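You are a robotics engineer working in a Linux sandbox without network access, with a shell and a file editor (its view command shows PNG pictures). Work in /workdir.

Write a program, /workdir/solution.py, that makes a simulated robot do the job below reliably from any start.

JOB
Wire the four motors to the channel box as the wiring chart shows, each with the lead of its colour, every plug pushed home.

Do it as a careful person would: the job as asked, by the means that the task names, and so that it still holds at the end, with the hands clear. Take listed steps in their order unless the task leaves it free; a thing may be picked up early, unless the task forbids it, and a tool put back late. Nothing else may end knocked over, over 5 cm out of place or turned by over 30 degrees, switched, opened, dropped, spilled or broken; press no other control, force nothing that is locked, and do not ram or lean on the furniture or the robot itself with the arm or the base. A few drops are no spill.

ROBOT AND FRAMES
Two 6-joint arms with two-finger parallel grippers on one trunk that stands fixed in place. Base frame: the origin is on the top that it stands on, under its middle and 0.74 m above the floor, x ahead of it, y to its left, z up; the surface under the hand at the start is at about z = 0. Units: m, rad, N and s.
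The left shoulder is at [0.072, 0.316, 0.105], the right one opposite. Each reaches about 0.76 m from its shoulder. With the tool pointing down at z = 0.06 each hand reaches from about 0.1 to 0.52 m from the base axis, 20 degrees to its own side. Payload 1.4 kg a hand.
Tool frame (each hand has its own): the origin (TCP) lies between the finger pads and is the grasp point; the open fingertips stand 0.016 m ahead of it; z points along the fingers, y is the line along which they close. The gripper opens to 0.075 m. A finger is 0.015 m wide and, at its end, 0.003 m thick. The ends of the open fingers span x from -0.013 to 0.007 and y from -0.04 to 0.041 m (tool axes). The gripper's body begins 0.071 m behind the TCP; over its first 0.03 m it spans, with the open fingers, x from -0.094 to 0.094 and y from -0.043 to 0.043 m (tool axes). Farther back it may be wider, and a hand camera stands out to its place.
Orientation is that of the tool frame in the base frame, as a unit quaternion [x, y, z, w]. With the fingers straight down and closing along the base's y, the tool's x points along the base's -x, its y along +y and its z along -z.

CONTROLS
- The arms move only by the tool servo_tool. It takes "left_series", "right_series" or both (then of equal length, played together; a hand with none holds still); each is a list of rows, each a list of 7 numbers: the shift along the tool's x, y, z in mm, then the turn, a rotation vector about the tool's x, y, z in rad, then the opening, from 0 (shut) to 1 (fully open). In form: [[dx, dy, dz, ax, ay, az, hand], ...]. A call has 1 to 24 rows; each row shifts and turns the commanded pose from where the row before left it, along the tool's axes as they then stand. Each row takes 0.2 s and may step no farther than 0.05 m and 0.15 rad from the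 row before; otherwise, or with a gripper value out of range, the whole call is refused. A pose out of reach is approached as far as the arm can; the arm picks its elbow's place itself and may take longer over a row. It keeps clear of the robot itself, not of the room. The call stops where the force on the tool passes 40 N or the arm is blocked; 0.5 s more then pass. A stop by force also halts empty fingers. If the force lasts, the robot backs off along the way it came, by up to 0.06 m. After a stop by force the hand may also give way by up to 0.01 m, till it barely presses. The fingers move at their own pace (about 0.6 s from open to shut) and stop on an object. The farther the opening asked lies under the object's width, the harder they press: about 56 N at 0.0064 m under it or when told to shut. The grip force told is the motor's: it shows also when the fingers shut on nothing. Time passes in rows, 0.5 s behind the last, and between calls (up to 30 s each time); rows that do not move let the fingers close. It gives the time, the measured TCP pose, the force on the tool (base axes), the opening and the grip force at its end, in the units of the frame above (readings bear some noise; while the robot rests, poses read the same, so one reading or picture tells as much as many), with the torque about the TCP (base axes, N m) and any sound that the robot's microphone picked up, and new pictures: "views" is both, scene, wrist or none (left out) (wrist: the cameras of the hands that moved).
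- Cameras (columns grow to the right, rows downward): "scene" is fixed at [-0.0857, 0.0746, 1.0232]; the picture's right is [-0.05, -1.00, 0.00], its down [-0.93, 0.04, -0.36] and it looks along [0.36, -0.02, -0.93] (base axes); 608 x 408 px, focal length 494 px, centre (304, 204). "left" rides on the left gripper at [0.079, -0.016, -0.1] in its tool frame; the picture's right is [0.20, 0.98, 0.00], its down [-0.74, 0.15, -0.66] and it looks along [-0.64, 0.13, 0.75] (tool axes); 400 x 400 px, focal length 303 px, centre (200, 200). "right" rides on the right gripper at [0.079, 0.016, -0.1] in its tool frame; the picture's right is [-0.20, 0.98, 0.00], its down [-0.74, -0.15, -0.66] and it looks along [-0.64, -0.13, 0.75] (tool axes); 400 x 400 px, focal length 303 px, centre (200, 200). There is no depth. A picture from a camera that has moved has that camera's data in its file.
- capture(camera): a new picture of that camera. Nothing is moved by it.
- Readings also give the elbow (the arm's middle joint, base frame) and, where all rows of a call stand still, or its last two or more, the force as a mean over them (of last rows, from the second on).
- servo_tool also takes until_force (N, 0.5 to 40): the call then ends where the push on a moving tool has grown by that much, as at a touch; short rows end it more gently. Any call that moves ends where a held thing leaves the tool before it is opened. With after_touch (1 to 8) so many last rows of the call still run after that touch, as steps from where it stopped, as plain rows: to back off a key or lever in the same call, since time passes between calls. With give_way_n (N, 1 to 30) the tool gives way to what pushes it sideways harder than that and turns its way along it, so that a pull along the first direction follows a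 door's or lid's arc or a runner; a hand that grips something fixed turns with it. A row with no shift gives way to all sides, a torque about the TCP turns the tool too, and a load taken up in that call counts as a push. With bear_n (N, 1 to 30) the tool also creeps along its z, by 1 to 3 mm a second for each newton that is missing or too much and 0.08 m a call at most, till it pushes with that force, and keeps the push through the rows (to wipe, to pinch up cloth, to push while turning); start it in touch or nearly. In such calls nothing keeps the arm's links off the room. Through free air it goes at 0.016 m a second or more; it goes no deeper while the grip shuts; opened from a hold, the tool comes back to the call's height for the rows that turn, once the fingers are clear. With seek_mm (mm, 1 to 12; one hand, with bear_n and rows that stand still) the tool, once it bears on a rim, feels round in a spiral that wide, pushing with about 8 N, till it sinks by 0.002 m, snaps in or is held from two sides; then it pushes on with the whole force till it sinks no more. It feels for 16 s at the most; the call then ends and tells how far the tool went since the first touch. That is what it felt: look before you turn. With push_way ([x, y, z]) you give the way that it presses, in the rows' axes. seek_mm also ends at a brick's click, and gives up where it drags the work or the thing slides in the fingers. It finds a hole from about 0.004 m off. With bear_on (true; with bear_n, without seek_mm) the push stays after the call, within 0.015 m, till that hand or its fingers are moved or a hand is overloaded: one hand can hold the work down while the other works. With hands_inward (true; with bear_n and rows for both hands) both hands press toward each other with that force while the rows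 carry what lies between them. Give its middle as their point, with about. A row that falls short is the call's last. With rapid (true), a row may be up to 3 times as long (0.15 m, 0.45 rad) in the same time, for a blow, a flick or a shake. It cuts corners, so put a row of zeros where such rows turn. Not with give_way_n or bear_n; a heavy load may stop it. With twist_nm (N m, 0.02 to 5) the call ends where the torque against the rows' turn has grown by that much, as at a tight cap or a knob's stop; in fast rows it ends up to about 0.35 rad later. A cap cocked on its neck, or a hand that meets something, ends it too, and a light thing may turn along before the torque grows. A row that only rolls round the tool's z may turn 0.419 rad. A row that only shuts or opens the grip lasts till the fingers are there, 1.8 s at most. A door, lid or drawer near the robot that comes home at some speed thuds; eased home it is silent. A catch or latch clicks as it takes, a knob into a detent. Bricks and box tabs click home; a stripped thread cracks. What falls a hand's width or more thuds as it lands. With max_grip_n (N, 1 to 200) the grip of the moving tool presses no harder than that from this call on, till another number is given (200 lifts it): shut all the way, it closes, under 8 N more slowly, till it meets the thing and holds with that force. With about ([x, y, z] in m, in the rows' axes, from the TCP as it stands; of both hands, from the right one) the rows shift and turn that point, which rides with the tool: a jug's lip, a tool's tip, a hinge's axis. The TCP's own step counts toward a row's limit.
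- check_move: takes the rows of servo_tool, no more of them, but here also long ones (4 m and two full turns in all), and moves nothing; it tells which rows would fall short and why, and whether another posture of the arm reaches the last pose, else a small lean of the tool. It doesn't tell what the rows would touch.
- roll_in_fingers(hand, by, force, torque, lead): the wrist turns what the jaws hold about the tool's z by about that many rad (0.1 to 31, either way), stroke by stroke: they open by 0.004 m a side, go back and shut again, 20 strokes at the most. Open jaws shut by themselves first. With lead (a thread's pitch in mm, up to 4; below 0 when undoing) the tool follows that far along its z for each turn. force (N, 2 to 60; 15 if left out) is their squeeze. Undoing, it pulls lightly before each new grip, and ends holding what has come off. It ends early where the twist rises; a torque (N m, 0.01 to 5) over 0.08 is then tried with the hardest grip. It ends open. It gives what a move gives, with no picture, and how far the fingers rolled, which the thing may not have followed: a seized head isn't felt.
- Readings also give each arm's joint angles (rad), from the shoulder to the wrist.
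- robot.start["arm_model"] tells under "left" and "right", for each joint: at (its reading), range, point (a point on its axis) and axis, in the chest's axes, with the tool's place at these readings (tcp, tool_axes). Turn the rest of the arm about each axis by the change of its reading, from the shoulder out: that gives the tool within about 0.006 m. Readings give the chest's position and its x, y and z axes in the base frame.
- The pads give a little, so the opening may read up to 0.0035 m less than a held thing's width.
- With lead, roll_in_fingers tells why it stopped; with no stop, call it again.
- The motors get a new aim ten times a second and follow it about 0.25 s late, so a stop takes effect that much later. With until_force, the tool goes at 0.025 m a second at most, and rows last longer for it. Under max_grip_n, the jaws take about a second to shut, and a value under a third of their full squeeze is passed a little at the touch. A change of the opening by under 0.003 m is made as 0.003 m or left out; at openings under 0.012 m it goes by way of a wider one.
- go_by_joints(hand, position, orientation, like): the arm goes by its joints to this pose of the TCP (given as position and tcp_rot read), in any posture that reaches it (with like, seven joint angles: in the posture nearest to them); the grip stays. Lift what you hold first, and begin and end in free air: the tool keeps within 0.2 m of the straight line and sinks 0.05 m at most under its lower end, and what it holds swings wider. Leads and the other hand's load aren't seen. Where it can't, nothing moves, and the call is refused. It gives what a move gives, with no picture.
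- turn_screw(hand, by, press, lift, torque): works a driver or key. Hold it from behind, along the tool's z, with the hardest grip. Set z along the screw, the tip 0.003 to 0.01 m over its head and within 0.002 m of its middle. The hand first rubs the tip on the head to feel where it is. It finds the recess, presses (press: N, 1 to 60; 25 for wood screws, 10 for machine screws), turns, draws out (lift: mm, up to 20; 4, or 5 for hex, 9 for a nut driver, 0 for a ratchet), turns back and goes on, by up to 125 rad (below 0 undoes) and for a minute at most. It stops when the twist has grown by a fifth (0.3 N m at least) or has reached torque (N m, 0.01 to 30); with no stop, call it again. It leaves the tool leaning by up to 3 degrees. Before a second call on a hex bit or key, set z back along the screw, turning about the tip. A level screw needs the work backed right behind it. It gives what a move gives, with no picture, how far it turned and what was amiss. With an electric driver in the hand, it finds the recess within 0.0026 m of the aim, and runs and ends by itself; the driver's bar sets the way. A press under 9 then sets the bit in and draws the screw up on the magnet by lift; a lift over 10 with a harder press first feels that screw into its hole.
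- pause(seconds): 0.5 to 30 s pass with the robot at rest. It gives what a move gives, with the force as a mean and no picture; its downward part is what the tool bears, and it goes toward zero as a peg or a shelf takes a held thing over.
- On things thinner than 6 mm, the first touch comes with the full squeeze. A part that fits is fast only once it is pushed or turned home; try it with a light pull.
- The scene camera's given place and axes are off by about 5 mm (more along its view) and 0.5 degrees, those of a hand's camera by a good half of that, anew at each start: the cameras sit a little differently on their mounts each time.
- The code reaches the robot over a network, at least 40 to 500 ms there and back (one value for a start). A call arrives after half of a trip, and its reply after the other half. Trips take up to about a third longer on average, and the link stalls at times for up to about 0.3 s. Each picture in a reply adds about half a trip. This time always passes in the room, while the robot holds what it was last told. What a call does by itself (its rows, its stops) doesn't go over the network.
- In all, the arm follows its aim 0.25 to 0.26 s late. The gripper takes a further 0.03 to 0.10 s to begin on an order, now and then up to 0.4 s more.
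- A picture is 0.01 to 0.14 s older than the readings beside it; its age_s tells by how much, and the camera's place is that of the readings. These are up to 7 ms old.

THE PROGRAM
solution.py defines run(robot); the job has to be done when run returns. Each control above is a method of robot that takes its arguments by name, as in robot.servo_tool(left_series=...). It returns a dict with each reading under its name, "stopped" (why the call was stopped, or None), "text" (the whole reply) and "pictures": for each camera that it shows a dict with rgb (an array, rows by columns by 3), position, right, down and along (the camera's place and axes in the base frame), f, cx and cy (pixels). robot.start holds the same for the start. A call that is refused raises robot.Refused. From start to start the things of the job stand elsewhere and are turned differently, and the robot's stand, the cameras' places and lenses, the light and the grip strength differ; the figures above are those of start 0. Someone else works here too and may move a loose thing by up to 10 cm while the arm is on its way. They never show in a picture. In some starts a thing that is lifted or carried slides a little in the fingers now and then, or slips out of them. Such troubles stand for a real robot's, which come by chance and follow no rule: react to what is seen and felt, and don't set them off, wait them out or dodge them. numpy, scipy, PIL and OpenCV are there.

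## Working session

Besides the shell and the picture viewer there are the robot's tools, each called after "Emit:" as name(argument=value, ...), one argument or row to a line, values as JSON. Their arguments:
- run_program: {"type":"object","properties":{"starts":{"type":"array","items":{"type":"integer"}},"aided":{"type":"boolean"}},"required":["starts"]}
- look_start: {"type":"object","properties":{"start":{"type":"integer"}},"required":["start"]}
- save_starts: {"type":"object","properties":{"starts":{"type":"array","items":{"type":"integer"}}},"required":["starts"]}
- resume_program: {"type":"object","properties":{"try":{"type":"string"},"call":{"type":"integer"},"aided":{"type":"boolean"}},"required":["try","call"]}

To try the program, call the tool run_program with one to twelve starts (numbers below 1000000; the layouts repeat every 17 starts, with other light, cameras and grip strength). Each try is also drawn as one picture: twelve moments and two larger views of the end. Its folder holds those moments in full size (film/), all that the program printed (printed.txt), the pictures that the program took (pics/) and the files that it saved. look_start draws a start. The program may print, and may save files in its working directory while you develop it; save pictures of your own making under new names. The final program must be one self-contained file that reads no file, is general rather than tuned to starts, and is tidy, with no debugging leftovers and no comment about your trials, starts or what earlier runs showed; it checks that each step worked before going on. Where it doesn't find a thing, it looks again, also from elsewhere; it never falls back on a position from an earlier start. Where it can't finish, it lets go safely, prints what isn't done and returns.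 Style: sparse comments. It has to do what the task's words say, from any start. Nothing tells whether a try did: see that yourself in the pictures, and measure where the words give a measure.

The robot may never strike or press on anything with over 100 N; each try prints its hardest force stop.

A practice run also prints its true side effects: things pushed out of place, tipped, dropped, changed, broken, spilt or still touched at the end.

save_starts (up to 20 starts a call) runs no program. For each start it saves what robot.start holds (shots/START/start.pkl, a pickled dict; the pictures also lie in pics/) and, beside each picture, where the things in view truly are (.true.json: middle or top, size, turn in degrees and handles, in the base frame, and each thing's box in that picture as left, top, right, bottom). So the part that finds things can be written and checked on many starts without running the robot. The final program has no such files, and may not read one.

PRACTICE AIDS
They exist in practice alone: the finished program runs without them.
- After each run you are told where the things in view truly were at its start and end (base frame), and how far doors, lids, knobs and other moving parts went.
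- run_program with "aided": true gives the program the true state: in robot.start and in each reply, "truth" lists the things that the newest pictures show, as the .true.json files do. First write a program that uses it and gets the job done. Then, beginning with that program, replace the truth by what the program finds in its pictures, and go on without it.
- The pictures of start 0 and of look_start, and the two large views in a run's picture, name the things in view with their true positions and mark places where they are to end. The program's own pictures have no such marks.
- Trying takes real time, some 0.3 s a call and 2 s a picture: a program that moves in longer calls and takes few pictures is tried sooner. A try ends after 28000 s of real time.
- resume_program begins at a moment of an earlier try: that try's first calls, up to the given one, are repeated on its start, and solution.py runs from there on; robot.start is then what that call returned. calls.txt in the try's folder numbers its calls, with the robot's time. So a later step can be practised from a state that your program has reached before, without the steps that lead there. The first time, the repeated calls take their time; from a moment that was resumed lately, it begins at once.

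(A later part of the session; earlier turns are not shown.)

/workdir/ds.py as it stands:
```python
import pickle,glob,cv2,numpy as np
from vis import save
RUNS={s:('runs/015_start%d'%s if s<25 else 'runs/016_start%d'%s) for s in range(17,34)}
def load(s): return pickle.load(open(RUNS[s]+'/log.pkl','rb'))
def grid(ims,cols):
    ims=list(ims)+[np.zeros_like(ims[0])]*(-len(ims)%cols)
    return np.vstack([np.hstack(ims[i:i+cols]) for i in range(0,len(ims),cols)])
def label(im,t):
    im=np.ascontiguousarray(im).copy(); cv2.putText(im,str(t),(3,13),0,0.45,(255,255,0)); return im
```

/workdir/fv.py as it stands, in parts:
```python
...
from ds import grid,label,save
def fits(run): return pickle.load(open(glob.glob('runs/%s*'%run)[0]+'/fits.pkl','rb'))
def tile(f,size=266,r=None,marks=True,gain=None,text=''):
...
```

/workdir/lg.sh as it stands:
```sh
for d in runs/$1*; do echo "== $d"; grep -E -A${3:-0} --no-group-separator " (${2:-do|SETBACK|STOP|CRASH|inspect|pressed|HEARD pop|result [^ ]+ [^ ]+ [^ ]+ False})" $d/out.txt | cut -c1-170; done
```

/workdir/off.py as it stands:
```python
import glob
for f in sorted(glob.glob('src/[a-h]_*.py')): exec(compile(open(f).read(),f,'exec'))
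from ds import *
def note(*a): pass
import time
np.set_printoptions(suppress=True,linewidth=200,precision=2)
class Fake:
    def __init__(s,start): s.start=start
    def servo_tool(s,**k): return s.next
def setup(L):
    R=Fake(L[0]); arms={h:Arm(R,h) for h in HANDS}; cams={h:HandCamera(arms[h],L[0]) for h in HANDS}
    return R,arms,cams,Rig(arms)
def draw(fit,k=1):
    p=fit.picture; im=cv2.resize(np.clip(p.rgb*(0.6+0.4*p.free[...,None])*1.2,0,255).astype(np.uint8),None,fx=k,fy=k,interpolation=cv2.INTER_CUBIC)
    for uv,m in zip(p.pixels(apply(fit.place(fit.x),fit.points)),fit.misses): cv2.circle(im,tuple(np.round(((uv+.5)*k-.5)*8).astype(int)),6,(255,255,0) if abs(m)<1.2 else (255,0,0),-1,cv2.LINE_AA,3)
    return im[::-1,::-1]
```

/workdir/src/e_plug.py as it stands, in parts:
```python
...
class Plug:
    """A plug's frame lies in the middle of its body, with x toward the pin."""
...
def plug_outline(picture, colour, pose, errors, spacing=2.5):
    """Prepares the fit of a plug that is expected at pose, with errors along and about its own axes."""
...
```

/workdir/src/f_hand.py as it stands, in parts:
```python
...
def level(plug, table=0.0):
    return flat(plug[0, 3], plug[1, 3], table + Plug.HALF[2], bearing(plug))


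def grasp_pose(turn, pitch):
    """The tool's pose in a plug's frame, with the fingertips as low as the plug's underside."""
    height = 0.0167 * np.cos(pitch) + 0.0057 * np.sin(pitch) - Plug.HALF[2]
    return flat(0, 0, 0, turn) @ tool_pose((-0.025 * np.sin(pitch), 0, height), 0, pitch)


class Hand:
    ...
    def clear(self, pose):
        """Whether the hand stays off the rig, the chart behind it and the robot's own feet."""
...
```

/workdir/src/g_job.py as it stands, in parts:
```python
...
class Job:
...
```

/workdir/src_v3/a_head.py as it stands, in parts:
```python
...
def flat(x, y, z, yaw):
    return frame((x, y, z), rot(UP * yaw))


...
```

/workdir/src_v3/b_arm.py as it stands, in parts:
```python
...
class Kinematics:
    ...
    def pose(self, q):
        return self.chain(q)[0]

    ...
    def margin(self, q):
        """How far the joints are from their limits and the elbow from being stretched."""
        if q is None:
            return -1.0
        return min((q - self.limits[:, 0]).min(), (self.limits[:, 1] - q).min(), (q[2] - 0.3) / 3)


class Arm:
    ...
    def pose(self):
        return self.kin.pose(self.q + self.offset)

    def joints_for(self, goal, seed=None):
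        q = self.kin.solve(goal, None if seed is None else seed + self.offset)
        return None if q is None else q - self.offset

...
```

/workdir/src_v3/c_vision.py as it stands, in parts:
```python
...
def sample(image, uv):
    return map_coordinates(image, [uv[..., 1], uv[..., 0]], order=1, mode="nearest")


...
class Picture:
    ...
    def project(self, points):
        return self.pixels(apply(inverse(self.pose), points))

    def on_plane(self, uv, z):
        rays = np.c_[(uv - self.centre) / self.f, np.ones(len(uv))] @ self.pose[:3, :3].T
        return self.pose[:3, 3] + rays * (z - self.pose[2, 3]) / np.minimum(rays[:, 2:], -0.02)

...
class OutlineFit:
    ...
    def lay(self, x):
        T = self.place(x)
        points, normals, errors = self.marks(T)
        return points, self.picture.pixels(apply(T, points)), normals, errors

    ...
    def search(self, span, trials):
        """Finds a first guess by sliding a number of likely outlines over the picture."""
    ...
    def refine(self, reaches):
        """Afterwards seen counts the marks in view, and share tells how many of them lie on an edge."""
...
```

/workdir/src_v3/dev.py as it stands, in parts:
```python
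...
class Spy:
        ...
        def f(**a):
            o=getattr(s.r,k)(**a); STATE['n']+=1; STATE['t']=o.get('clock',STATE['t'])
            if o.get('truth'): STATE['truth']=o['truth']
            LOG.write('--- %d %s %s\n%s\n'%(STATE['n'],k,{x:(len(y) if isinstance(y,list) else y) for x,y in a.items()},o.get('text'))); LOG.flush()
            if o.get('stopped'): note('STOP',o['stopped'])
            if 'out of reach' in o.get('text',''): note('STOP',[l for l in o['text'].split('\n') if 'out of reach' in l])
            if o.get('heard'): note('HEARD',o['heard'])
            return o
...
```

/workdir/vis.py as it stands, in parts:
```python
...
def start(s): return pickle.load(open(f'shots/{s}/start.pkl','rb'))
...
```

```bash
cd /workdir; sh lg.sh 029 "do|SETBACK|CRASH|inspect|pressed|HEARD pop|bend|tug|result [^ ]+ [^ ]+ [^ ]+ False" | grep -v "not where it was" | cut -c1-100; cat > film.py <<'E'
import cv2,numpy as np,glob,sys
# film.py run:frames ...
ims=[]
for a in sys.argv[1:]:
    run,fr=a.split(':'); fs=sorted(glob.glob(glob.glob('runs/%s*'%run)[0]+'/film/*.png'))
    for k in fr.split(','):
        i=cv2.imread(fs[int(k)]); h,w=i.shape[:2]
        i=cv2.resize(i[int(h*.12):int(h*.88),int(w*.25):int(w*.82)],(520,434),interpolation=cv2.INTER_CUBIC)
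        cv2.putText(i,run+' '+fs[int(k)].split('/')[-1][:-4],(5,20),0,0.6,(0,255,255),2); ims.append(i)
while len(ims)%3: ims.append(ims[0]*0)
cv2.imwrite('v/a.png',np.vstack([np.hstack(ims[i:i+3]) for i in range(0,len(ims),3)]))
E
ls runs/029_start45/film; python film.py 029_start45:5,6,7,8,9,11
```

```text
== runs/029_start38
24 50 do black RIGHT right [287.9 192.5] 104
51 100 result RIGHT [0.000 0.000] False held [-1.7 -0.0 -0.6] [-0.1 -1.1 -0.1]
73 133 result RIGHT [0.000 0.000] False held [-1.5 -0.1 -0.6] [-0.0 -1.2 -0.1]
99 177 do black 4 right [256.7 166.8] 95.06 0 to [306.7 168.4] 1.812
118 212 do black 4 left [311.2 172.9] 14.25
152 274 bend [-170.7 13.4 -3.0] [1.0 1.0 1.0] 0
152 274 do tug right 2 [213.7 -36.6] [77.5 -123.2 0.0]
159 287 tug 2
165 302 do red 2 right [270.7 43.7] 105.1 0 to [333.4 195.6] 27.42
193 351 bend [-138.2 64.6 -2.4] [1.0 1.0 1.0] 0
193 351 do tug left 2 [152.6 104.7] [129.3 115.8 0.0]
200 368 tug 2
208 390 do red WINCH left [384.6 179.9] 30.6
262 484 do red 2 left [370.9 72.4] 2.3
273 507 HEARD pop
306 566 inspect {'RIGHT'} set()
309 575 do black RIGHT left [376.5 126.0] -93.06
315 598 do black RIGHT left [377.2 129.0] -92.93
321 620 do black RIGHT right [376.2 126.1] -92.4 1 to [307.5 94.0] -75.66
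334 642 do black RIGHT right [379.9 132.3] -89.92 1 to [307.4 100.1] -75.65
353 682 do green 3 left [314.3 491.5] 86.23
387 744 do blue 1 left [230.8 518.5] 91.8
419 800 do blue LEFT left [190.3 517.0] 96.99
450 854 do green FAN left [274.7 488.4] 88.57
484 914 do black RIGHT left [363.1 126.0] -98.42 1 to [334.1 275.3] -101.6
511 973 do black RIGHT left [340.3 259.1] -131.2 1 to [305.1 228.2] -101.7
517 992 do black RIGHT left [340.1 258.7] -130.9 2 to [332.7 318.6] -50.07
525 1019 do black RIGHT left [340.2 259.3] -130.9 3 to [275.0 227.5] -101.6
531 1037 do black RIGHT left [339.8 258.9] -130.8 1 to [305.0 228.0] -101.6
578 1167 do black RIGHT left [343.4 238.5] -141.6 2 to [274.3 206.6] -50.02
611 1253 do black RIGHT left [339.3 228.4] -142.5 3 to [274.6 196.6] -101.5
631 1295 do black RIGHT left [275.5 207.2] -83.86
639 1320 do black RIGHT left [274.8 205.1] -84.74
647 1344 do black RIGHT right [275.0 205.3] -83.93 1 to [245.1 174.4] -49.97
651 1353 do black RIGHT left [275.3 207.3] -84.49 2 to [245.1 176.4] 1.594
672 1399 do black RIGHT left [245.8 178.5] -12.82
697 1446 result RIGHT [0.000 0.000] False held [-2.5 0.0 -2.9] [0.0 -5.8 0.0]
724 1491 inspect set() set()
== runs/029_start44
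24 53 do black 4 right [259.6 40.5] 97.99
53 106 do black RIGHT right [191.5 45.0] 118.8
86 167 bend [-180.2 4.7 -2.8] [1.0 1.0 1.0] 0
86 167 do tug right 2 [254.3 -61.3] [-5.1 -145.5 0.0]
91 178 tug 1.3
97 194 do red 2 right [266.7 -13.5] 81.58 0 to [246.3 46.9] -1.159
139 266 bend [-158.9 53.4 -3.0] [0.0 0.0 1.0] 0
141 272 SETBACK the bend of the red lead does not lie free
143 277 do red WINCH right [256.6 14.2] 32.76
176 336 do red 2 left [306.9 61.4] 57.11
== runs/029_start45
24 54 do black RIGHT right [235.2 95.2] 91.53
55 108 do black 4 right [193.8 93.9] 91.36
87 164 bend [-176.6 16.2 -3.0] [1.0 1.0 1.0] 0
87 164 do tug right 2 [304.3 -105.9] [-35.9 -131.2 0.0]
94 178 tug 2
100 192 do red 2 right [270.6 -47.4] 82.5 0 to [294.2 -17.9] -1.051
118 226 do red 2 left [296.1 -16.4] 16.24
150 286 do red WINCH right [328.6 -60.8] -43.87
== runs/029_start46
24 61 do black RIGHT right [293.1 65.1] 77.14
56 127 do black 4 right [252.7 72.9] 76.38
79 172 result 4 [0.000 0.000] False held [-0.266 0.043 -0.255] [0.0 0.8 -0.1]
99 208 result 4 [0.000 0.000] False held [-3.0 -0.0 -0.3] [-0.1 1.4 -0.0]
122 252 bend [-174.8 13.8 -3.8] [1.0 1.0 1.0] 0
122 252 do tug right 2 [325.3 -198.7] [-47.5 -80.0 0.0]
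129 267 tug 1.6
135 283 do red WINCH right [324.5 -105.4] 86.44
165 343 do red 2 right [262.0 -28.6] 82.57
195 405 result 2 [0.000 0.000] False held [-3.3 -0.1 -3.2] [-0.0 2.7 0.2]
== runs/029_start49
24 59 do black RIGHT right [168.6 5.7] 89.53
60 124 do black 4 right [126.9 7.2] 89.84
90 180 bend [-176.5 -20.6 -2.8] [1.0 1.0 1.0] 3
90 180 do tug right 2 [240.9 -152.7] [-14.0 -109.9 0.0]
96 192 tug 1.1
104 212 bend [-176.0 7.6 -2.7] [1.0 1.0 1.0] 0
104 212 SETBACK the bend of the red lead is out of reach
106 216 do red WINCH right [267.0 -91.1] 91.76
139 277 do red 2 right [209.7 -51.2] 75.53
== runs/029_start56
28 86 do green 3 left [279.1 395.7] 102.7
61 154 do blue 1 left [181.3 403.4] 88.31
90 213 do green FAN left [239.9 366.1] 70.17
120 273 do blue LEFT left [138.2 404.9] 89.41 2 to [177.0 406.0] 1.672
139 319 do blue LEFT left [180.3 406.9] 50.31
181 416 do black 4 right [137.1 -28.4] 114.7
214 486 do black RIGHT right [176.2 -5.6] 147.9
218 500 do black RIGHT right [176.2 -5.8] 148.2
238 563 do black RIGHT left [175.1 -5.2] 149.1 1 to [156.5 24.3] 53.25
259 617 do black RIGHT right [158.8 29.8] 74.11
293 689 bend [-186.5 -16.8 -1.9] [1.0 1.0 1.0] 2
293 689 do tug right 2 [244.4 -109.0] [-10.6 -142.0 0.0]
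299 703 tug 1.9
305 720 do red 2 right [260.2 -63.9] 75.61 0 to [279.2 -33.2] 1.796
330 771 do red WINCH right [292.9 -58.4] 32.28
363 838 do red 2 left [298.6 -30.5] 6.845
402 921 inspect set() set()
00_0s.png
01_16s.png
02_46s.png
03_64s.png
04_82s.png
05_107s.png
06_128s.png
07_164s.png
08_195s.png
09_230s.png
10_292s.png
11_337s.png
```

View /workdir/v/a.png

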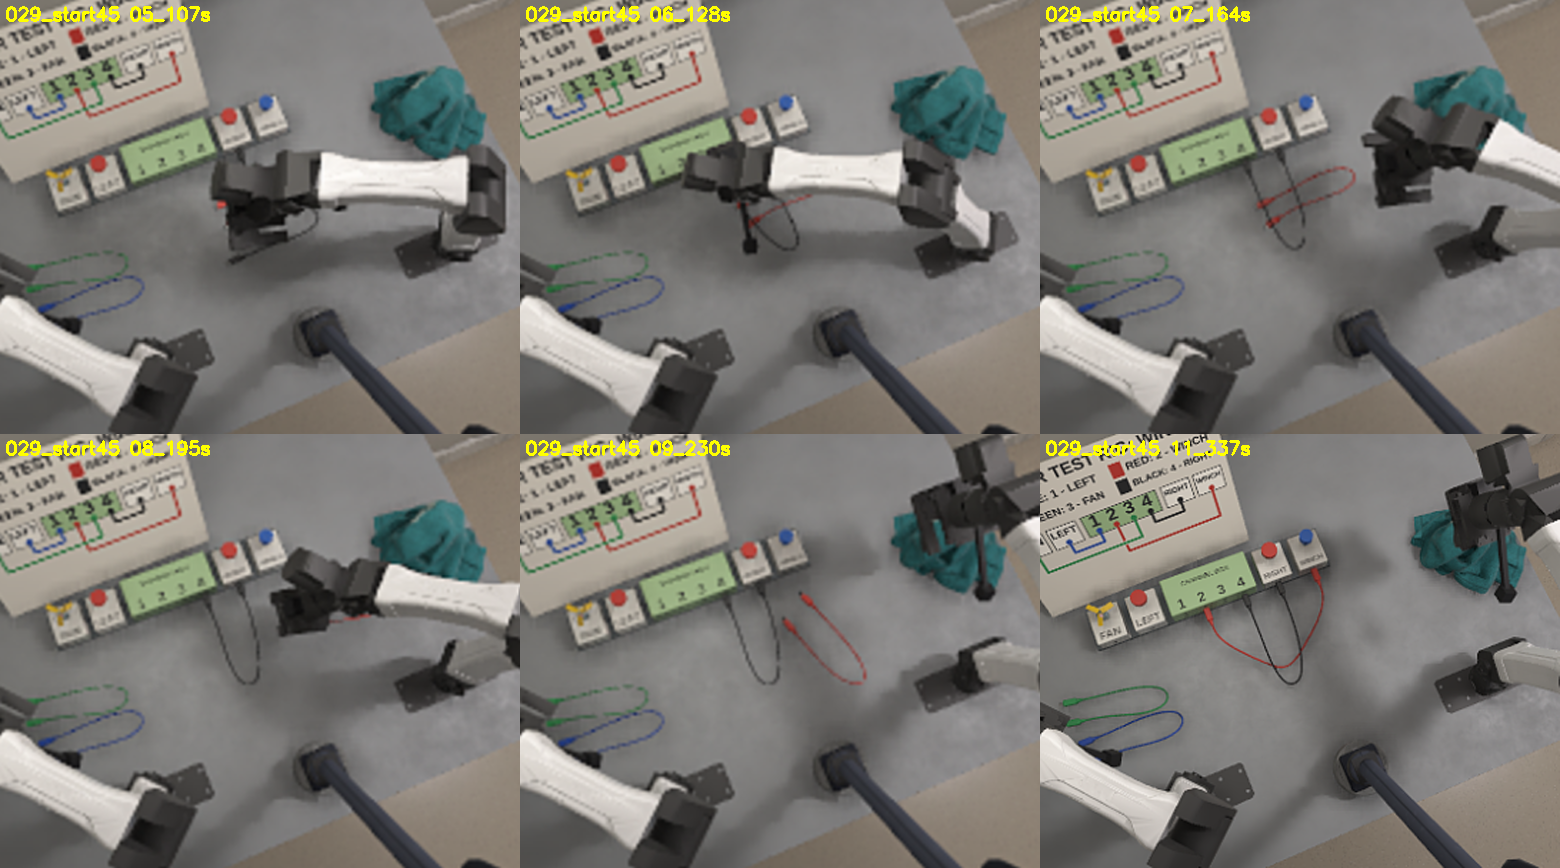

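```bash
cd /workdir; grep -h " tug [0-9]" runs/028_start49/out.txt; grep -E "^(21[2-9]|22[01]) " runs/029_start56/out.txt | cut -c1-160; python fv.py 029_start56 "212<=call<=221 and tag in ('plugfit','aim')" 6 70; cp v/a.png v/b.png;  python fv.py 029_start38 "(306<=call<=336 or 508<=call<=520 or 630<call<650) and tag in ('plugfit','aim') and share>0.45" 6 70; python -c "
import cv2,numpy as np
a=cv2.imread('v/a.png');b=cv2.imread('v/b.png');cv2.imwrite('v/a.png',np.vstack([b[:532],a]))"
```

```text
345 737 tug 1.1
467 1046 tug 0
510 1160 tug 0
552 1272 tug 1.1
214 486 rig #113 share 0.79 seen 165 bloom 0.03 x [1.2 0.1 0.5] [ 0.2 -0.3  0.2]
214 486 plugfit #114 share 1.00 seen 31 bloom 0.21 x [-0.2 -0.8 -0.3] [-6.7 -0.7 -2.8] red [249.8 76.0 5.5]
214 486 plugfit #115 share 0.97 seen 31 bloom 0.18 x [1.  0.1 0.2] [ -3.1  -1.8 -11.5] red [209.3 74.6 6.0]
214 486 plugfit #116 share 0.92 seen 36 bloom -0.01 x [11.3 -1.3  2.1] [-0.8 -0.1 -3.3] black [176.2 -5.6 7.9]
214 486 plugfit #117 share 0.65 seen 31 bloom 0.14 x [ 2.  -2.8  1.3] [ 1.1 -1.2 -8.4] black [342.1 74.0 7.1]
214 486 option black RIGHT [176.2 -5.6 7.9] 147.9 0.6477 ['right'] -0.6787
214 486 do black RIGHT right [176.2 -5.6] 147.9
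216 494 plugfit #118 share 0.53 seen 85 bloom 0.37 x [-9.3 -1.2 -4. ] [0.2 9.  0.4] black [184.7 -9.6 1.8]
216 494 SETBACK the black plug is not where it was
218 500 rig #119 share 0.83 seen 165 bloom 0.01 x [0.2 0.4 0.4] [ 0.3 -0.1  0.3]
218 500 plugfit #120 share 0.97 seen 31 bloom 0.21 x [ 0.7 -2.1  0.2] [-7.6 -0.9 -6.7] red [249.6 75.4 6.0]
218 500 plugfit #121 share 1.00 seen 31 bloom 0.15 x [-0.3 -1.  -0.2] [-2.1 -2.2 -1.3] red [209.2 75.6 5.6]
218 500 plugfit #122 share 0.59 seen 32 bloom -0.21 x [-9.  -3.9 -1.7] [ 1.7  0.  -9.7] black [348.3 62.8 4.1]
218 500 plugfit #123 share 0.95 seen 38 bloom -0.03 x [11.3 -1.4  2.3] [-0.7 -0.3 -3.2] black [176.2 -5.8 8.1]
218 500 option black RIGHT [176.2 -5.8 8.1] 148.2 0.4321 ['right'] 0.3126
218 500 do black RIGHT right [176.2 -5.8] 148.2
220 507 plugfit #124 share 0.58 seen 84 bloom 0.45 x [-8.1 -1.9 -5. ] [-2.6  9.2  0.5] black [184.1 -8.4 0.8]
220 507 SETBACK the black plug is not where it was
[114, 115, 116, 117, 118, 120, 121, 122, 123, 124]
[119, 120, 121, 122, 124, 125, 126, 127, 129, 130, 131, 132, 133, 134, 136, 137, 138, 139, 140, 228, 229, 230, 231, 233, 234, 235, 236, 338, 339, 340, 341, 342, 344, 345, 346, 347, 349, 350, 351, 352, 353]
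```

View /workdir/v/a.png

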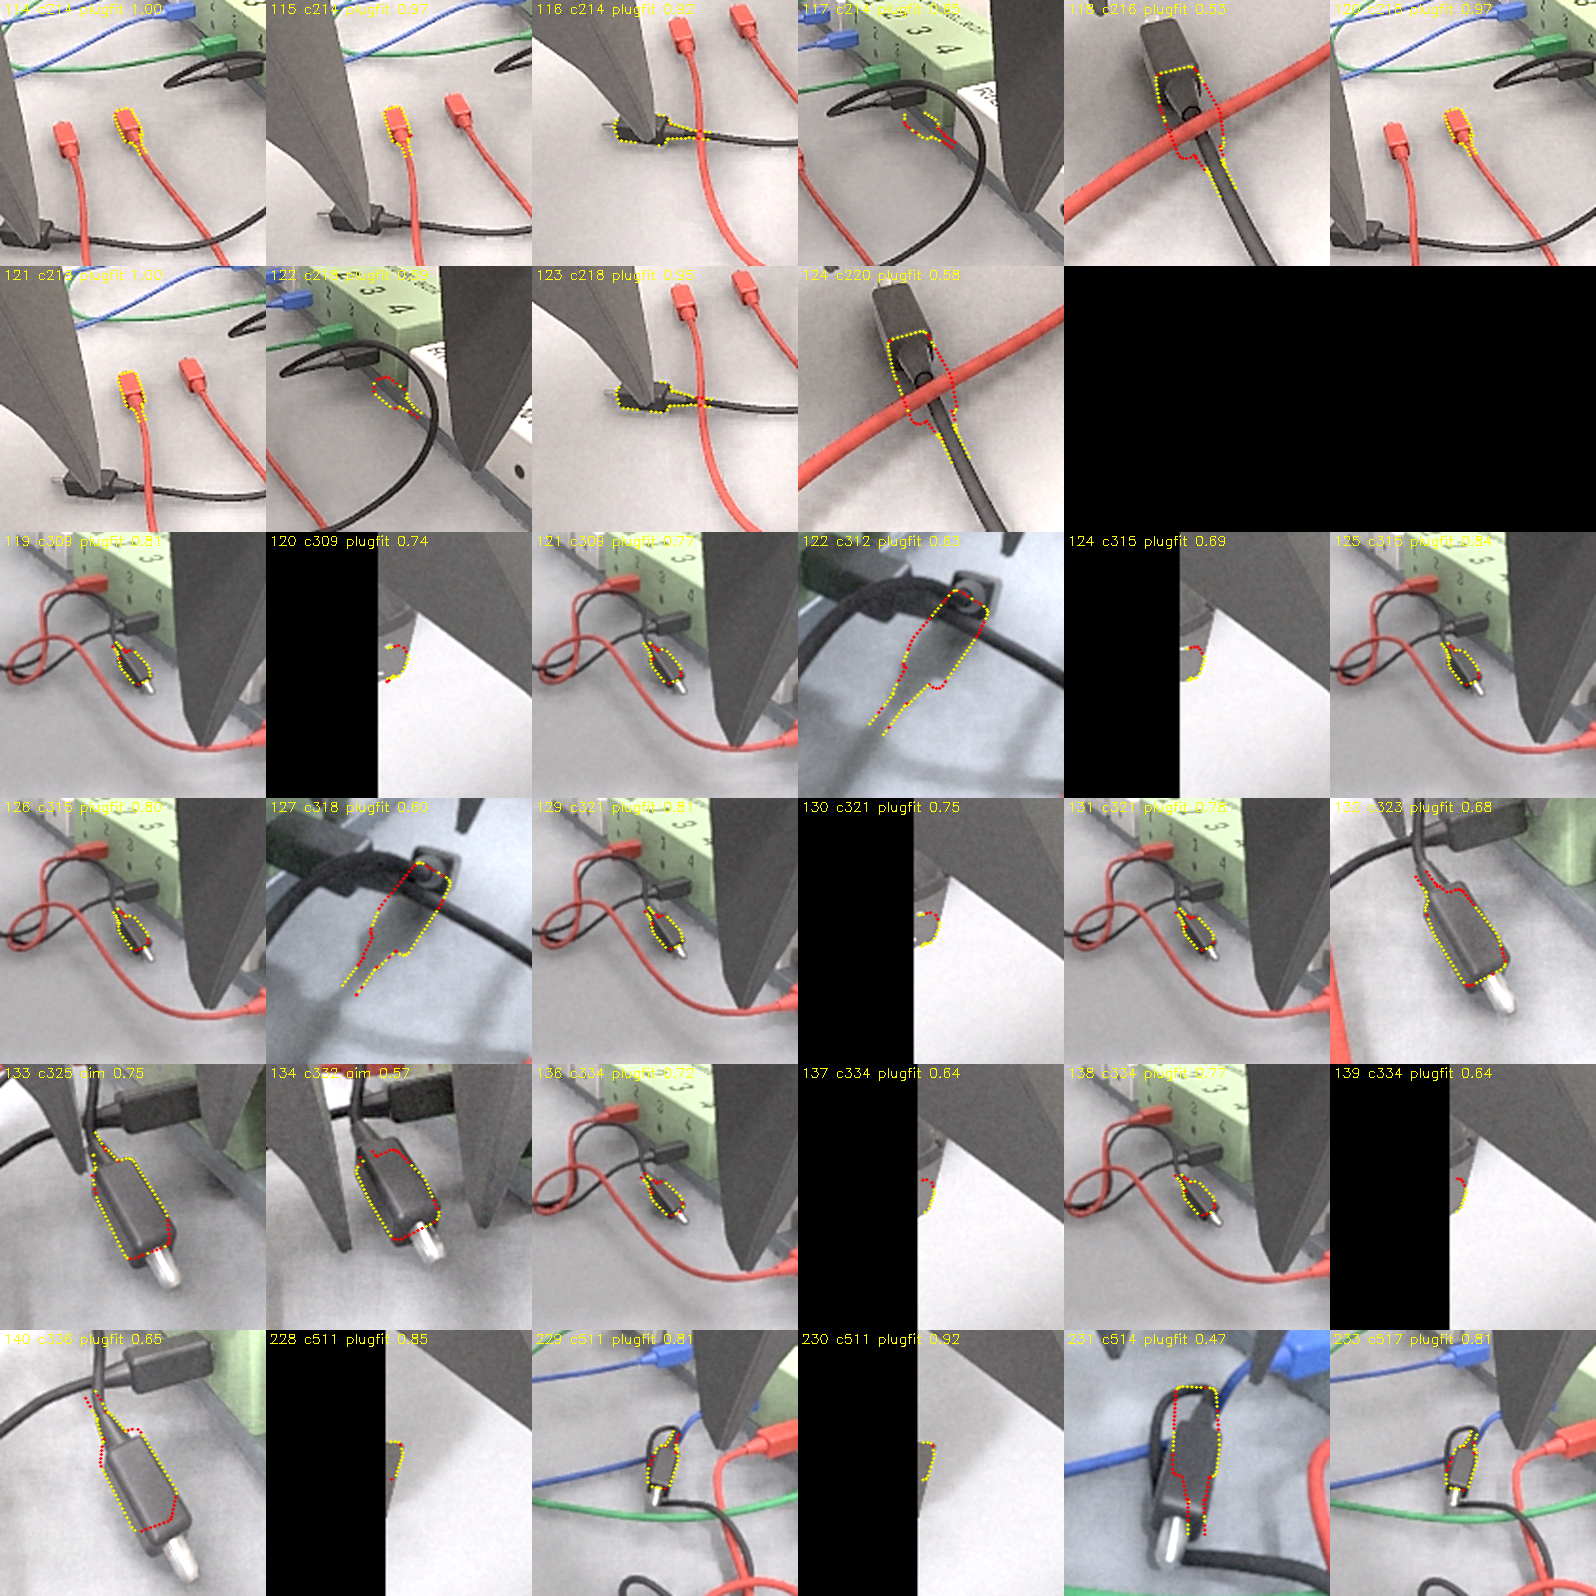

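```bash
cd /workdir; cat > t18.py <<'E'
from off import *
from fv import fits
def pic(f):
    p=Picture(f['data'],f['pose']); p.free=np.unpackbits(f['free'])[:160000].reshape(400,400).astype(np.float32); return p
if __name__=='__main__':
    ims=[]
    for run,i in (('029_start56',118),('029_start56',124)):
        F=fits(run); f=F[i]; p=pic(f); g=F[i-2 if i==118 else i-1]; plug=level(g['pose']@g['T'])
        print([ (t['name'],t['centre']) for t in f['truth'] if 'black plug' in t['name']])
        for turn in (0,np.pi):
            o=plug_outline(p,'black',plug@flat(0,0,0,turn),Plug.LYING); uv=o.lay(o.x)[1]
            o.search(30,12); print(o.x*1000); o.refine((5,3,2,2)); print(o.share,o.seen,o.pose[:3,3]*1000)
            im=np.ascontiguousarray(draw(o,1)); 
            for u in uv: cv2.circle(im,(399-int(u[0]),399-int(u[1])),0,(0,255,255),-1)
            ims.append(im)
    cv2.imwrite('v/a.png',np.hstack(ims)[...,::-1])
E
python t18.py
```

```text
[('black plug', [0.333, 0.073, 0.028]), ('black plug', [0.175, -0.008, 0.006])]
[-9.94 -1.08 -3.46 86.64 50.76 21.56]
0.5294117647058824 85 [184.66  -9.56   1.76]
[   0.24    0.71   -0.44  -20.16   -8.35 -170.1 ]
0.4931506849315068 73 [176.12  -4.53   6.1 ]
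[('black plug', [0.333, 0.073, 0.028]), ('black plug', [0.175, -0.008, 0.006])]
[-10.08  -1.56  -3.41  85.34  52.74  18.82]
0.5833333333333334 84 [184.09  -8.44   0.84]
[   0.79    1.07   -0.64  -20.35  -13.2  -172.71]
0.5131578947368421 76 [176.88  -5.11   6.44]
```

View /workdir/v/a.png

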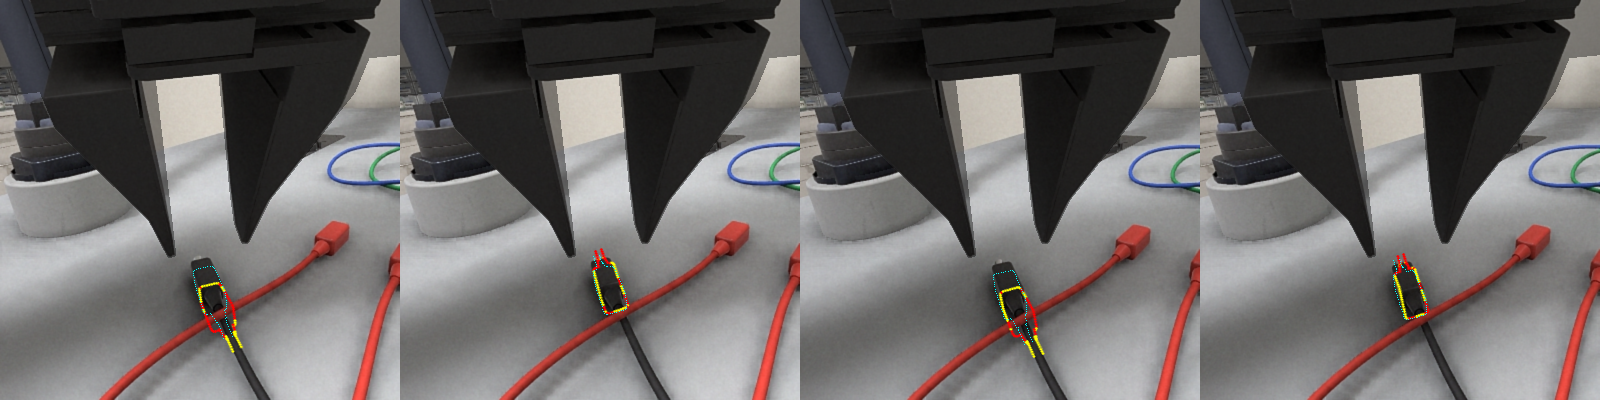

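```bash
cd /workdir; cat > t19.py <<'E'
from t18 import *
F=fits('029_start56'); f=F[118]; p=pic(f); g=F[116]; plug=level(g['pose']@g['T'])
for dx in (0,0.003,0.006,0.009):
    o=plug_outline(p,'black',plug@flat(dx,0,0,0),Plug.LYING).refine((7,5,3,2,2)); print(dx,o.share,o.seen,o.pose[:3,3]*1000,np.degrees(o.x[3:]))
    if dx==0.006: im=draw(o,4)[950:1450,600:1100]
im2=cv2.resize(np.clip((o.image-o.image.min())*25,0,255).astype(np.uint8),None,fx=4,fy=4)[::-1,::-1][950:1450,600:1100]
cv2.imwrite('v/a.png',np.hstack([im[...,::-1],np.dstack([im2]*3)]))
E
python t19.py
```

```text
0 0.8607594936708861 79 [172.07  -2.56   7.95] [-6.77 -0.85 -0.18]
0.003 0.8125 80 [171.18  -1.79   7.24] [-6.71 -0.88  0.03]
0.006 0.7875 80 [170.61  -1.28   6.68] [-6.44 -1.54  0.17]
0.009 0.8 80 [170.04  -0.83   6.26] [-6.77 -0.74 -0.13]
```

View /workdir/v/a.png

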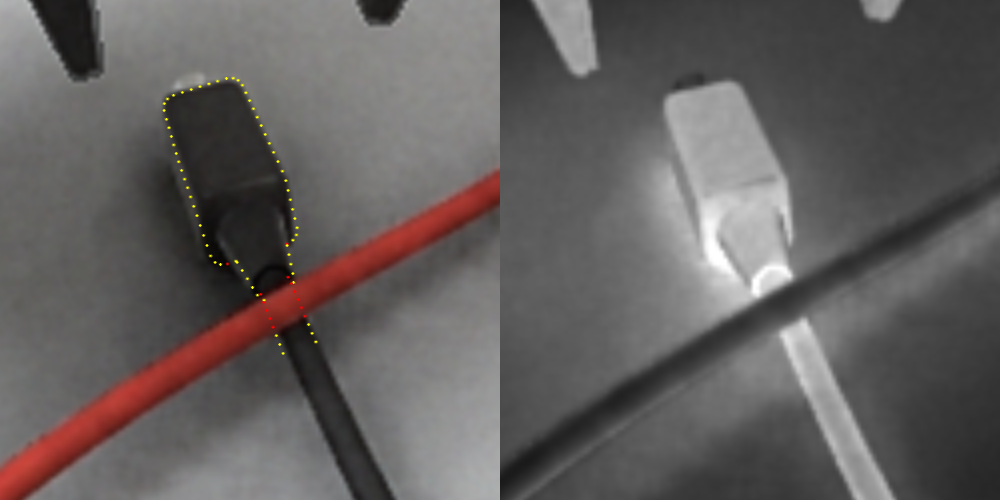

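```bash
cd /workdir; cat > t19.py <<'E'
from t18 import *
F=fits('029_start56'); f=F[118]; p=pic(f); g=F[116]; plug=level(g['pose']@g['T'])
o=plug_outline(p,'black',plug,Plug.LYING); span=30
smooth = cv2.GaussianBlur(o.image, (0, 0), 1.5); gy, gx = np.gradient(smooth)
rises = [np.pad(np.clip((gx * np.cos(a) + gy * np.sin(a)) / o.least_rise, -1, 1) * p.free, span) for a in np.arange(12) * np.pi / 6]
random=np.random.default_rng(0); size=61
for trial in range(8):
    x = random.multivariate_normal(np.zeros(6), o.spread) * (trial > 0)
    points, uv, normals, _ = o.lay(x)
    ways = np.round(np.arctan2(normals[:, 1], normals[:, 0]) * 6 / np.pi).astype(int) % 12
    score = np.zeros((size, size), np.float32)
    for (u, v), way in zip(np.round(uv).astype(int), ways): score += rises[way][v:v + size, u:u + size]
    k=np.array(np.unravel_index(score.argmax(), score.shape)[::-1]) - span
    print(trial,len(uv),score.max(),k,(uv.mean(0)+k),x*1000)
t=plug_outline(p,'black',plug,Plug.LYING).refine((7,5,3,2,2)); points,uv,normals,_=t.lay(t.x); print(uv.mean(0)); print(np.round((sample(gx,uv)*normals[:,0]+sample(gy,uv)*normals[:,1])/0.45,1))
E
python t19.py
```

```text
0 81 55.831654 [1 8] [187.21 107.61] [-0.  0.  0. -0.  0.  0.]
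1 91 34.457462 [ 13 -22] [181.8   76.07] [ -2.49  -5.06   0.08 142.06 -49.26 260.8 ]
2 89 26.477558 [14  8] [202.31 101.31] [  -2.18   -2.93   -0.63  -32.82  -87.21 -465.01]
3 88 57.371834 [-17 -14] [177.14  79.96] [ -2.66   5.47   0.7  156.38  -9.    82.33]
4 87 43.12484 [  7 -22] [181.16  76.81] [ -1.83  -3.69   0.44  14.1  -52.04 180.69]
5 82 32.690044 [-6  8] [189.   107.78] [   0.86    2.16    0.71  -31.38  -11.15 -201.92]
6 79 34.47675 [-9 12] [190.45 107.82] [  -5.04    5.97    3.03  -19.44   54.88 -130.77]
7 82 34.723633 [ 6 -6] [188.52 108.87] [  5.83  -1.26   3.92 117.2   18.51 269.18]
[188.44 109.47]
[ 1.7  1.8  2.   2.2  2.1  2.1  2.   1.8  1.5  1.4  1.4  1.4  1.7  1.7  1.6  1.6  1.6  1.6  1.6  1.5  1.5  1.5  1.6  1.9  2.1  1.9  1.6  1.3  1.   1.   0.5 -0.1  0.2  0.8  1.3  1.5  1.3  1.3  1.4
  1.1  0.7  0.4  0.3  0.3  0.4  0.6  0.8  1.   1.2  1.3  1.5  1.5  1.   1.5  2.2  2.2  1.8  1.8  0.7  0.8  0.1 -0.7 -1.   0.6  0.  -0.1 -0.1  0.5  1.2  1.2  0.9  1.1  1.2  1.1  0.5  0.1 -0.1 -0.5
 -0.5]
```

```bash
cd /workdir; grep -E "^135 " runs/029_start46/out.txt | cut -c1-150; grep -E "^106 " runs/029_start49/out.txt | cut -c1-150;  grep -E "^165 " runs/029_start38/out.txt | cut -c1-150; cat > t20.py <<'E'
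from off import *
import pickle
S=pickle.load(open('shots/15/start.pkl','rb')); J=Job(Fake(S)); J.rig.place=np.array([0.344,0.063,0]); J.rig.known=True
h=J.hands[1]; print(h.arm.kin.base,h.arm.kin.limits)
for st in range(4):
  for x in (0.22,0.25,0.28):
    P=flat(x,-0.31,0.0058,0)@grasp_pose(*Hand.STYLES[st][:2]); q=h.arm.joints_for(P); print(st,x,h.clear(P),q,h.arm.kin.margin(q))
E
python t20.py; python film.py 029_start38:2,3,4 029_start44:8,9,11
```

```text
135 283 rig #55 share 0.90 seen 256 bloom 0.14 x [ 1.4 -0.8  0.3] [-0.1 -0.3 -0.4]
135 283 plugfit #56 share 1.00 seen 47 bloom 0.02 x [2.  0.8 0.5] [-0.1  0.2 10.4] red [324.5 -105.4 6.3]
135 283 plugfit #57 share 1.00 seen 45 bloom 0.13 x [ 2.7 -0.5  0.4] [-16.5  -1.7  -9.3] red [273.6 -72.2 6.2]
135 283 option red 2 [324.5 -105.4 6.3] 86.44 0 ['right'] 0.2021
135 283 option red WINCH [324.5 -105.4 6.3] 86.44 0 ['right'] -0.7979
135 283 option red 2 [273.6 -72.2 6.2] 91.84 23.41 ['right'] -0.3615
135 283 option red WINCH [273.6 -72.2 6.2] 91.84 23.41 ['right'] 1.639
135 283 do red WINCH right [324.5 -105.4] 86.44
106 216 rig #45 share 0.88 seen 266 bloom 0.07 x [ 0.5 -0.5  0.8] [ 0.3  0.1 -0.4]
106 216 plugfit #46 share 1.00 seen 42 bloom 0.19 x [ 0.9 -0.4 -0.1] [-4.3  0.5 -1.5] red [267.0 -91.1 5.7]
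106 216 plugfit #47 share 0.97 seen 38 bloom 0.13 x [ 0.3 -1.2  0.1] [-5.5 -1.5 -4.1] red [206.0 -69.9 5.9]
106 216 option red 2 [267.0 -91.1 5.7] 91.76 0 ['right'] 0.4321
106 216 option red WINCH [267.0 -91.1 5.7] 91.76 0 ['right'] -0.5679
106 216 option red 2 [206.0 -69.9 5.9] 94.09 19.59 ['right'] -0.2842
106 216 option red WINCH [206.0 -69.9 5.9] 94.09 19.59 ['right'] 1.716
106 216 do red WINCH right [267.0 -91.1] 91.76
165 302 rig #63 share 0.91 seen 254 bloom 0.12 x [ 1.2 -0.6  1.2] [ 0.2 -0.4 -0.1]
165 302 plugfit #64 share 0.98 seen 52 bloom -0.03 x [3.  1.  0.7] [0.9 0.2 2. ] red [313.9 10.8 6.5]
165 302 plugfit #65 share 0.98 seen 45 bloom 0.04 x [2.1 0.3 0.4] [-2.2 -0.7  0.4] red [270.7 43.7 6.2]
165 302 option red 2 [313.9 10.8 6.5] 105.6 8.322 [] 0.5772
165 302 option red WINCH [313.9 10.8 6.5] 105.6 8.322 ['right'] -0.4228
165 302 option red 2 [270.7 43.7 6.2] 105.1 8.747 [] -0.9058
165 302 option red WINCH [270.7 43.7 6.2] 105.1 8.747 ['right'] 1.094
165 302 do red 2 right [270.7 43.7] 105.1 0 to [333.4 195.6] 27.42
[ 0.06 -0.3   0.06] [[-2.58  3.02]
 [-1.54  2.06]
 [ 0.03  3.05]
 [-1.54  1.54]
 [ 0.03  3.11]
 [-2.06  2.06]]
0 0.22 False [-0.1  -0.89  2.8   0.71  1.52 -0.08] 0.25922650551822723
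0 0.25 False [-0.07 -0.7   2.75  0.57  1.53 -0.06] 0.3067299079935948
0 0.28 False [-0.06 -0.52  2.68  0.46  1.54 -0.05] 0.3725153307418392
1 0.22 True [-0.05  0.05  2.26  1.35  1.59  3.1 ] -1.0424202534872826
1 0.25 True [-0.04  0.16  2.14  1.37  1.59  3.11] -1.0472246438689021
1 0.28 False [-0.04  0.26  2.01  1.39  1.59  3.11] -1.0509912071561667
2 0.22 False [-0.05 -0.29  2.5   0.83  1.57 -0.05] 0.5579558642844473
2 0.25 True [-0.05 -0.16  2.4   0.8   1.57 -0.05] 0.654501069221487
2 0.28 True [-0.04 -0.04  2.29  0.79  1.57 -0.04] 0.6646197010257274
3 0.22 True [-0.07 -0.45  2.59  1.1   1.58  3.07] -1.0089063054007346
3 0.25 True [-0.06 -0.31  2.51  1.04  1.58  3.08] -1.0221567489267858
3 0.28 True [-0.05 -0.18  2.42  1.    1.58  3.09] -1.0313473035703131
```

View /workdir/v/a.png

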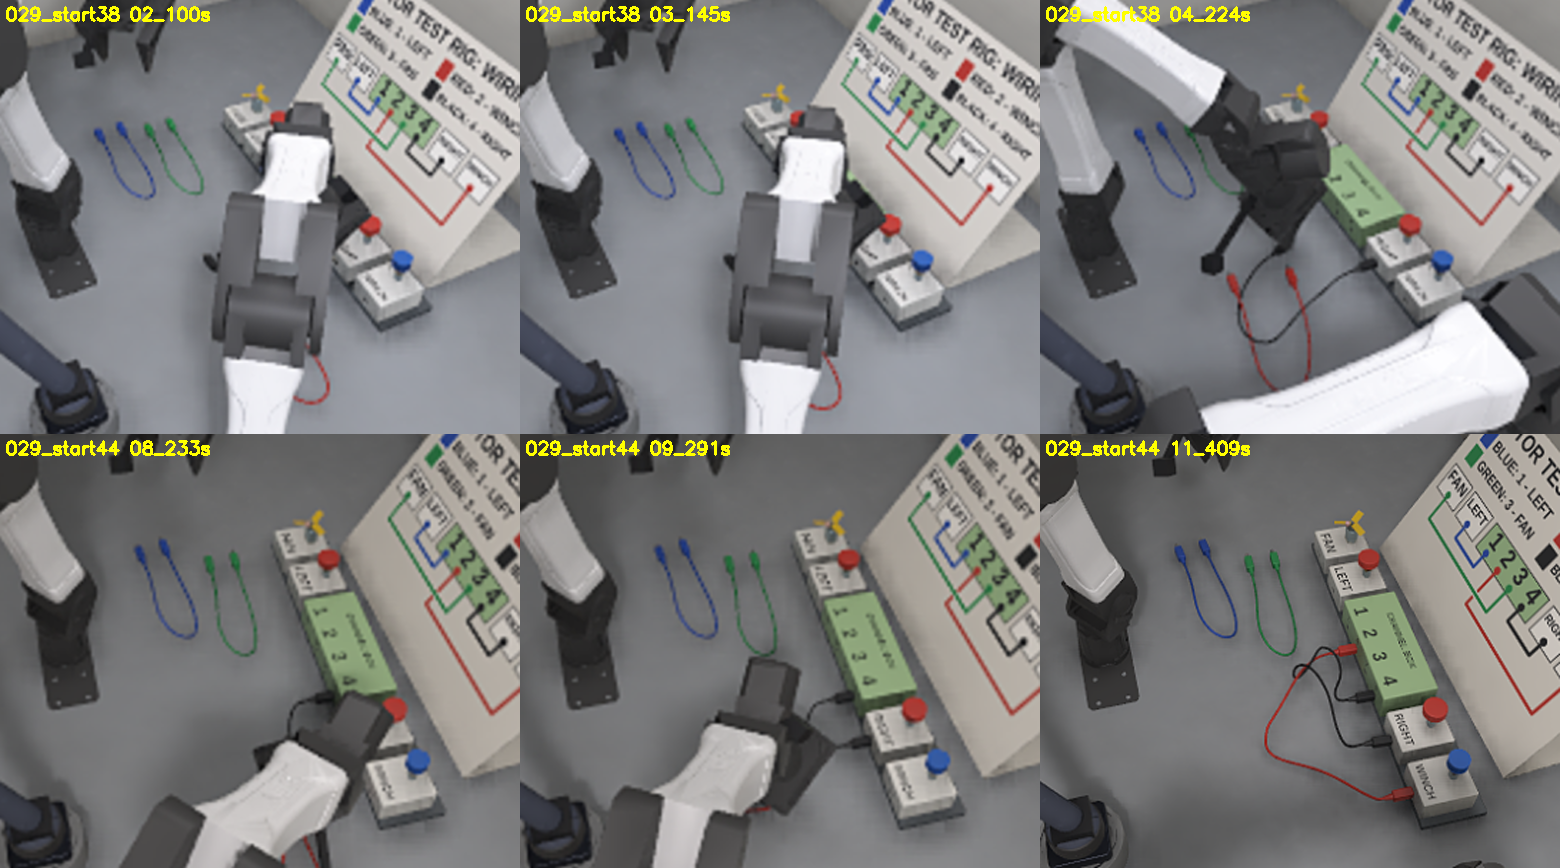

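```bash
cd /workdir; cat > top.py <<'E'
# top.py run:call ... : hand pictures rectified to the table
from t18 import *
import sys
ims=[]
for a in sys.argv[1:]:
    run,calls=a.split(':'); F=fits(run)
    for c in calls.split(','):
        f=min([f for f in F if f['tag'] in('rig','plugfit')],key=lambda f:(abs(f['call']-int(c)),f['tag']=='rig')); p=pic(f)
        c0=p.on_plane(np.array([[200,170.]]),0)[0]
        ys,xs=np.meshgrid(c0[1]+np.arange(0.2,-0.2,-0.001),np.arange(0.42,0.08,-0.001))
        P=np.stack([xs,ys,0*xs+0.004],-1); uv=p.project(P).astype(np.float32)
        o=cv2.remap(f['data']['rgb'],uv[...,0],uv[...,1],cv2.INTER_LINEAR); o=(255*(o/np.percentile(o,99)).clip(0,1)**.7).astype(np.uint8)
        for y in np.arange(-0.4,0.6,0.1): cv2.putText(o,'%.1f'%y,(int((c0[1]+0.2-y)*1000)-12,335),0,0.4,(255,255,0),1)
        cv2.putText(o,'%s %d'%(run[-2:],f['call']),(5,18),0,0.6,(255,255,0),2); ims.append(o[:340,:400])
while len(ims)%4: ims.append(ims[0]*0)
cv2.imwrite('v/a.png',np.vstack([np.hstack(ims[i:i+4]) for i in range(0,len(ims),4)])[...,::-1])
E
python top.py 029_start44:24,53,86,97,139,176 029_start38:152,165 029_start46:122,135 029_start49:90,106 029_start56:214,293,305,330
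```

```text
(no output)
```

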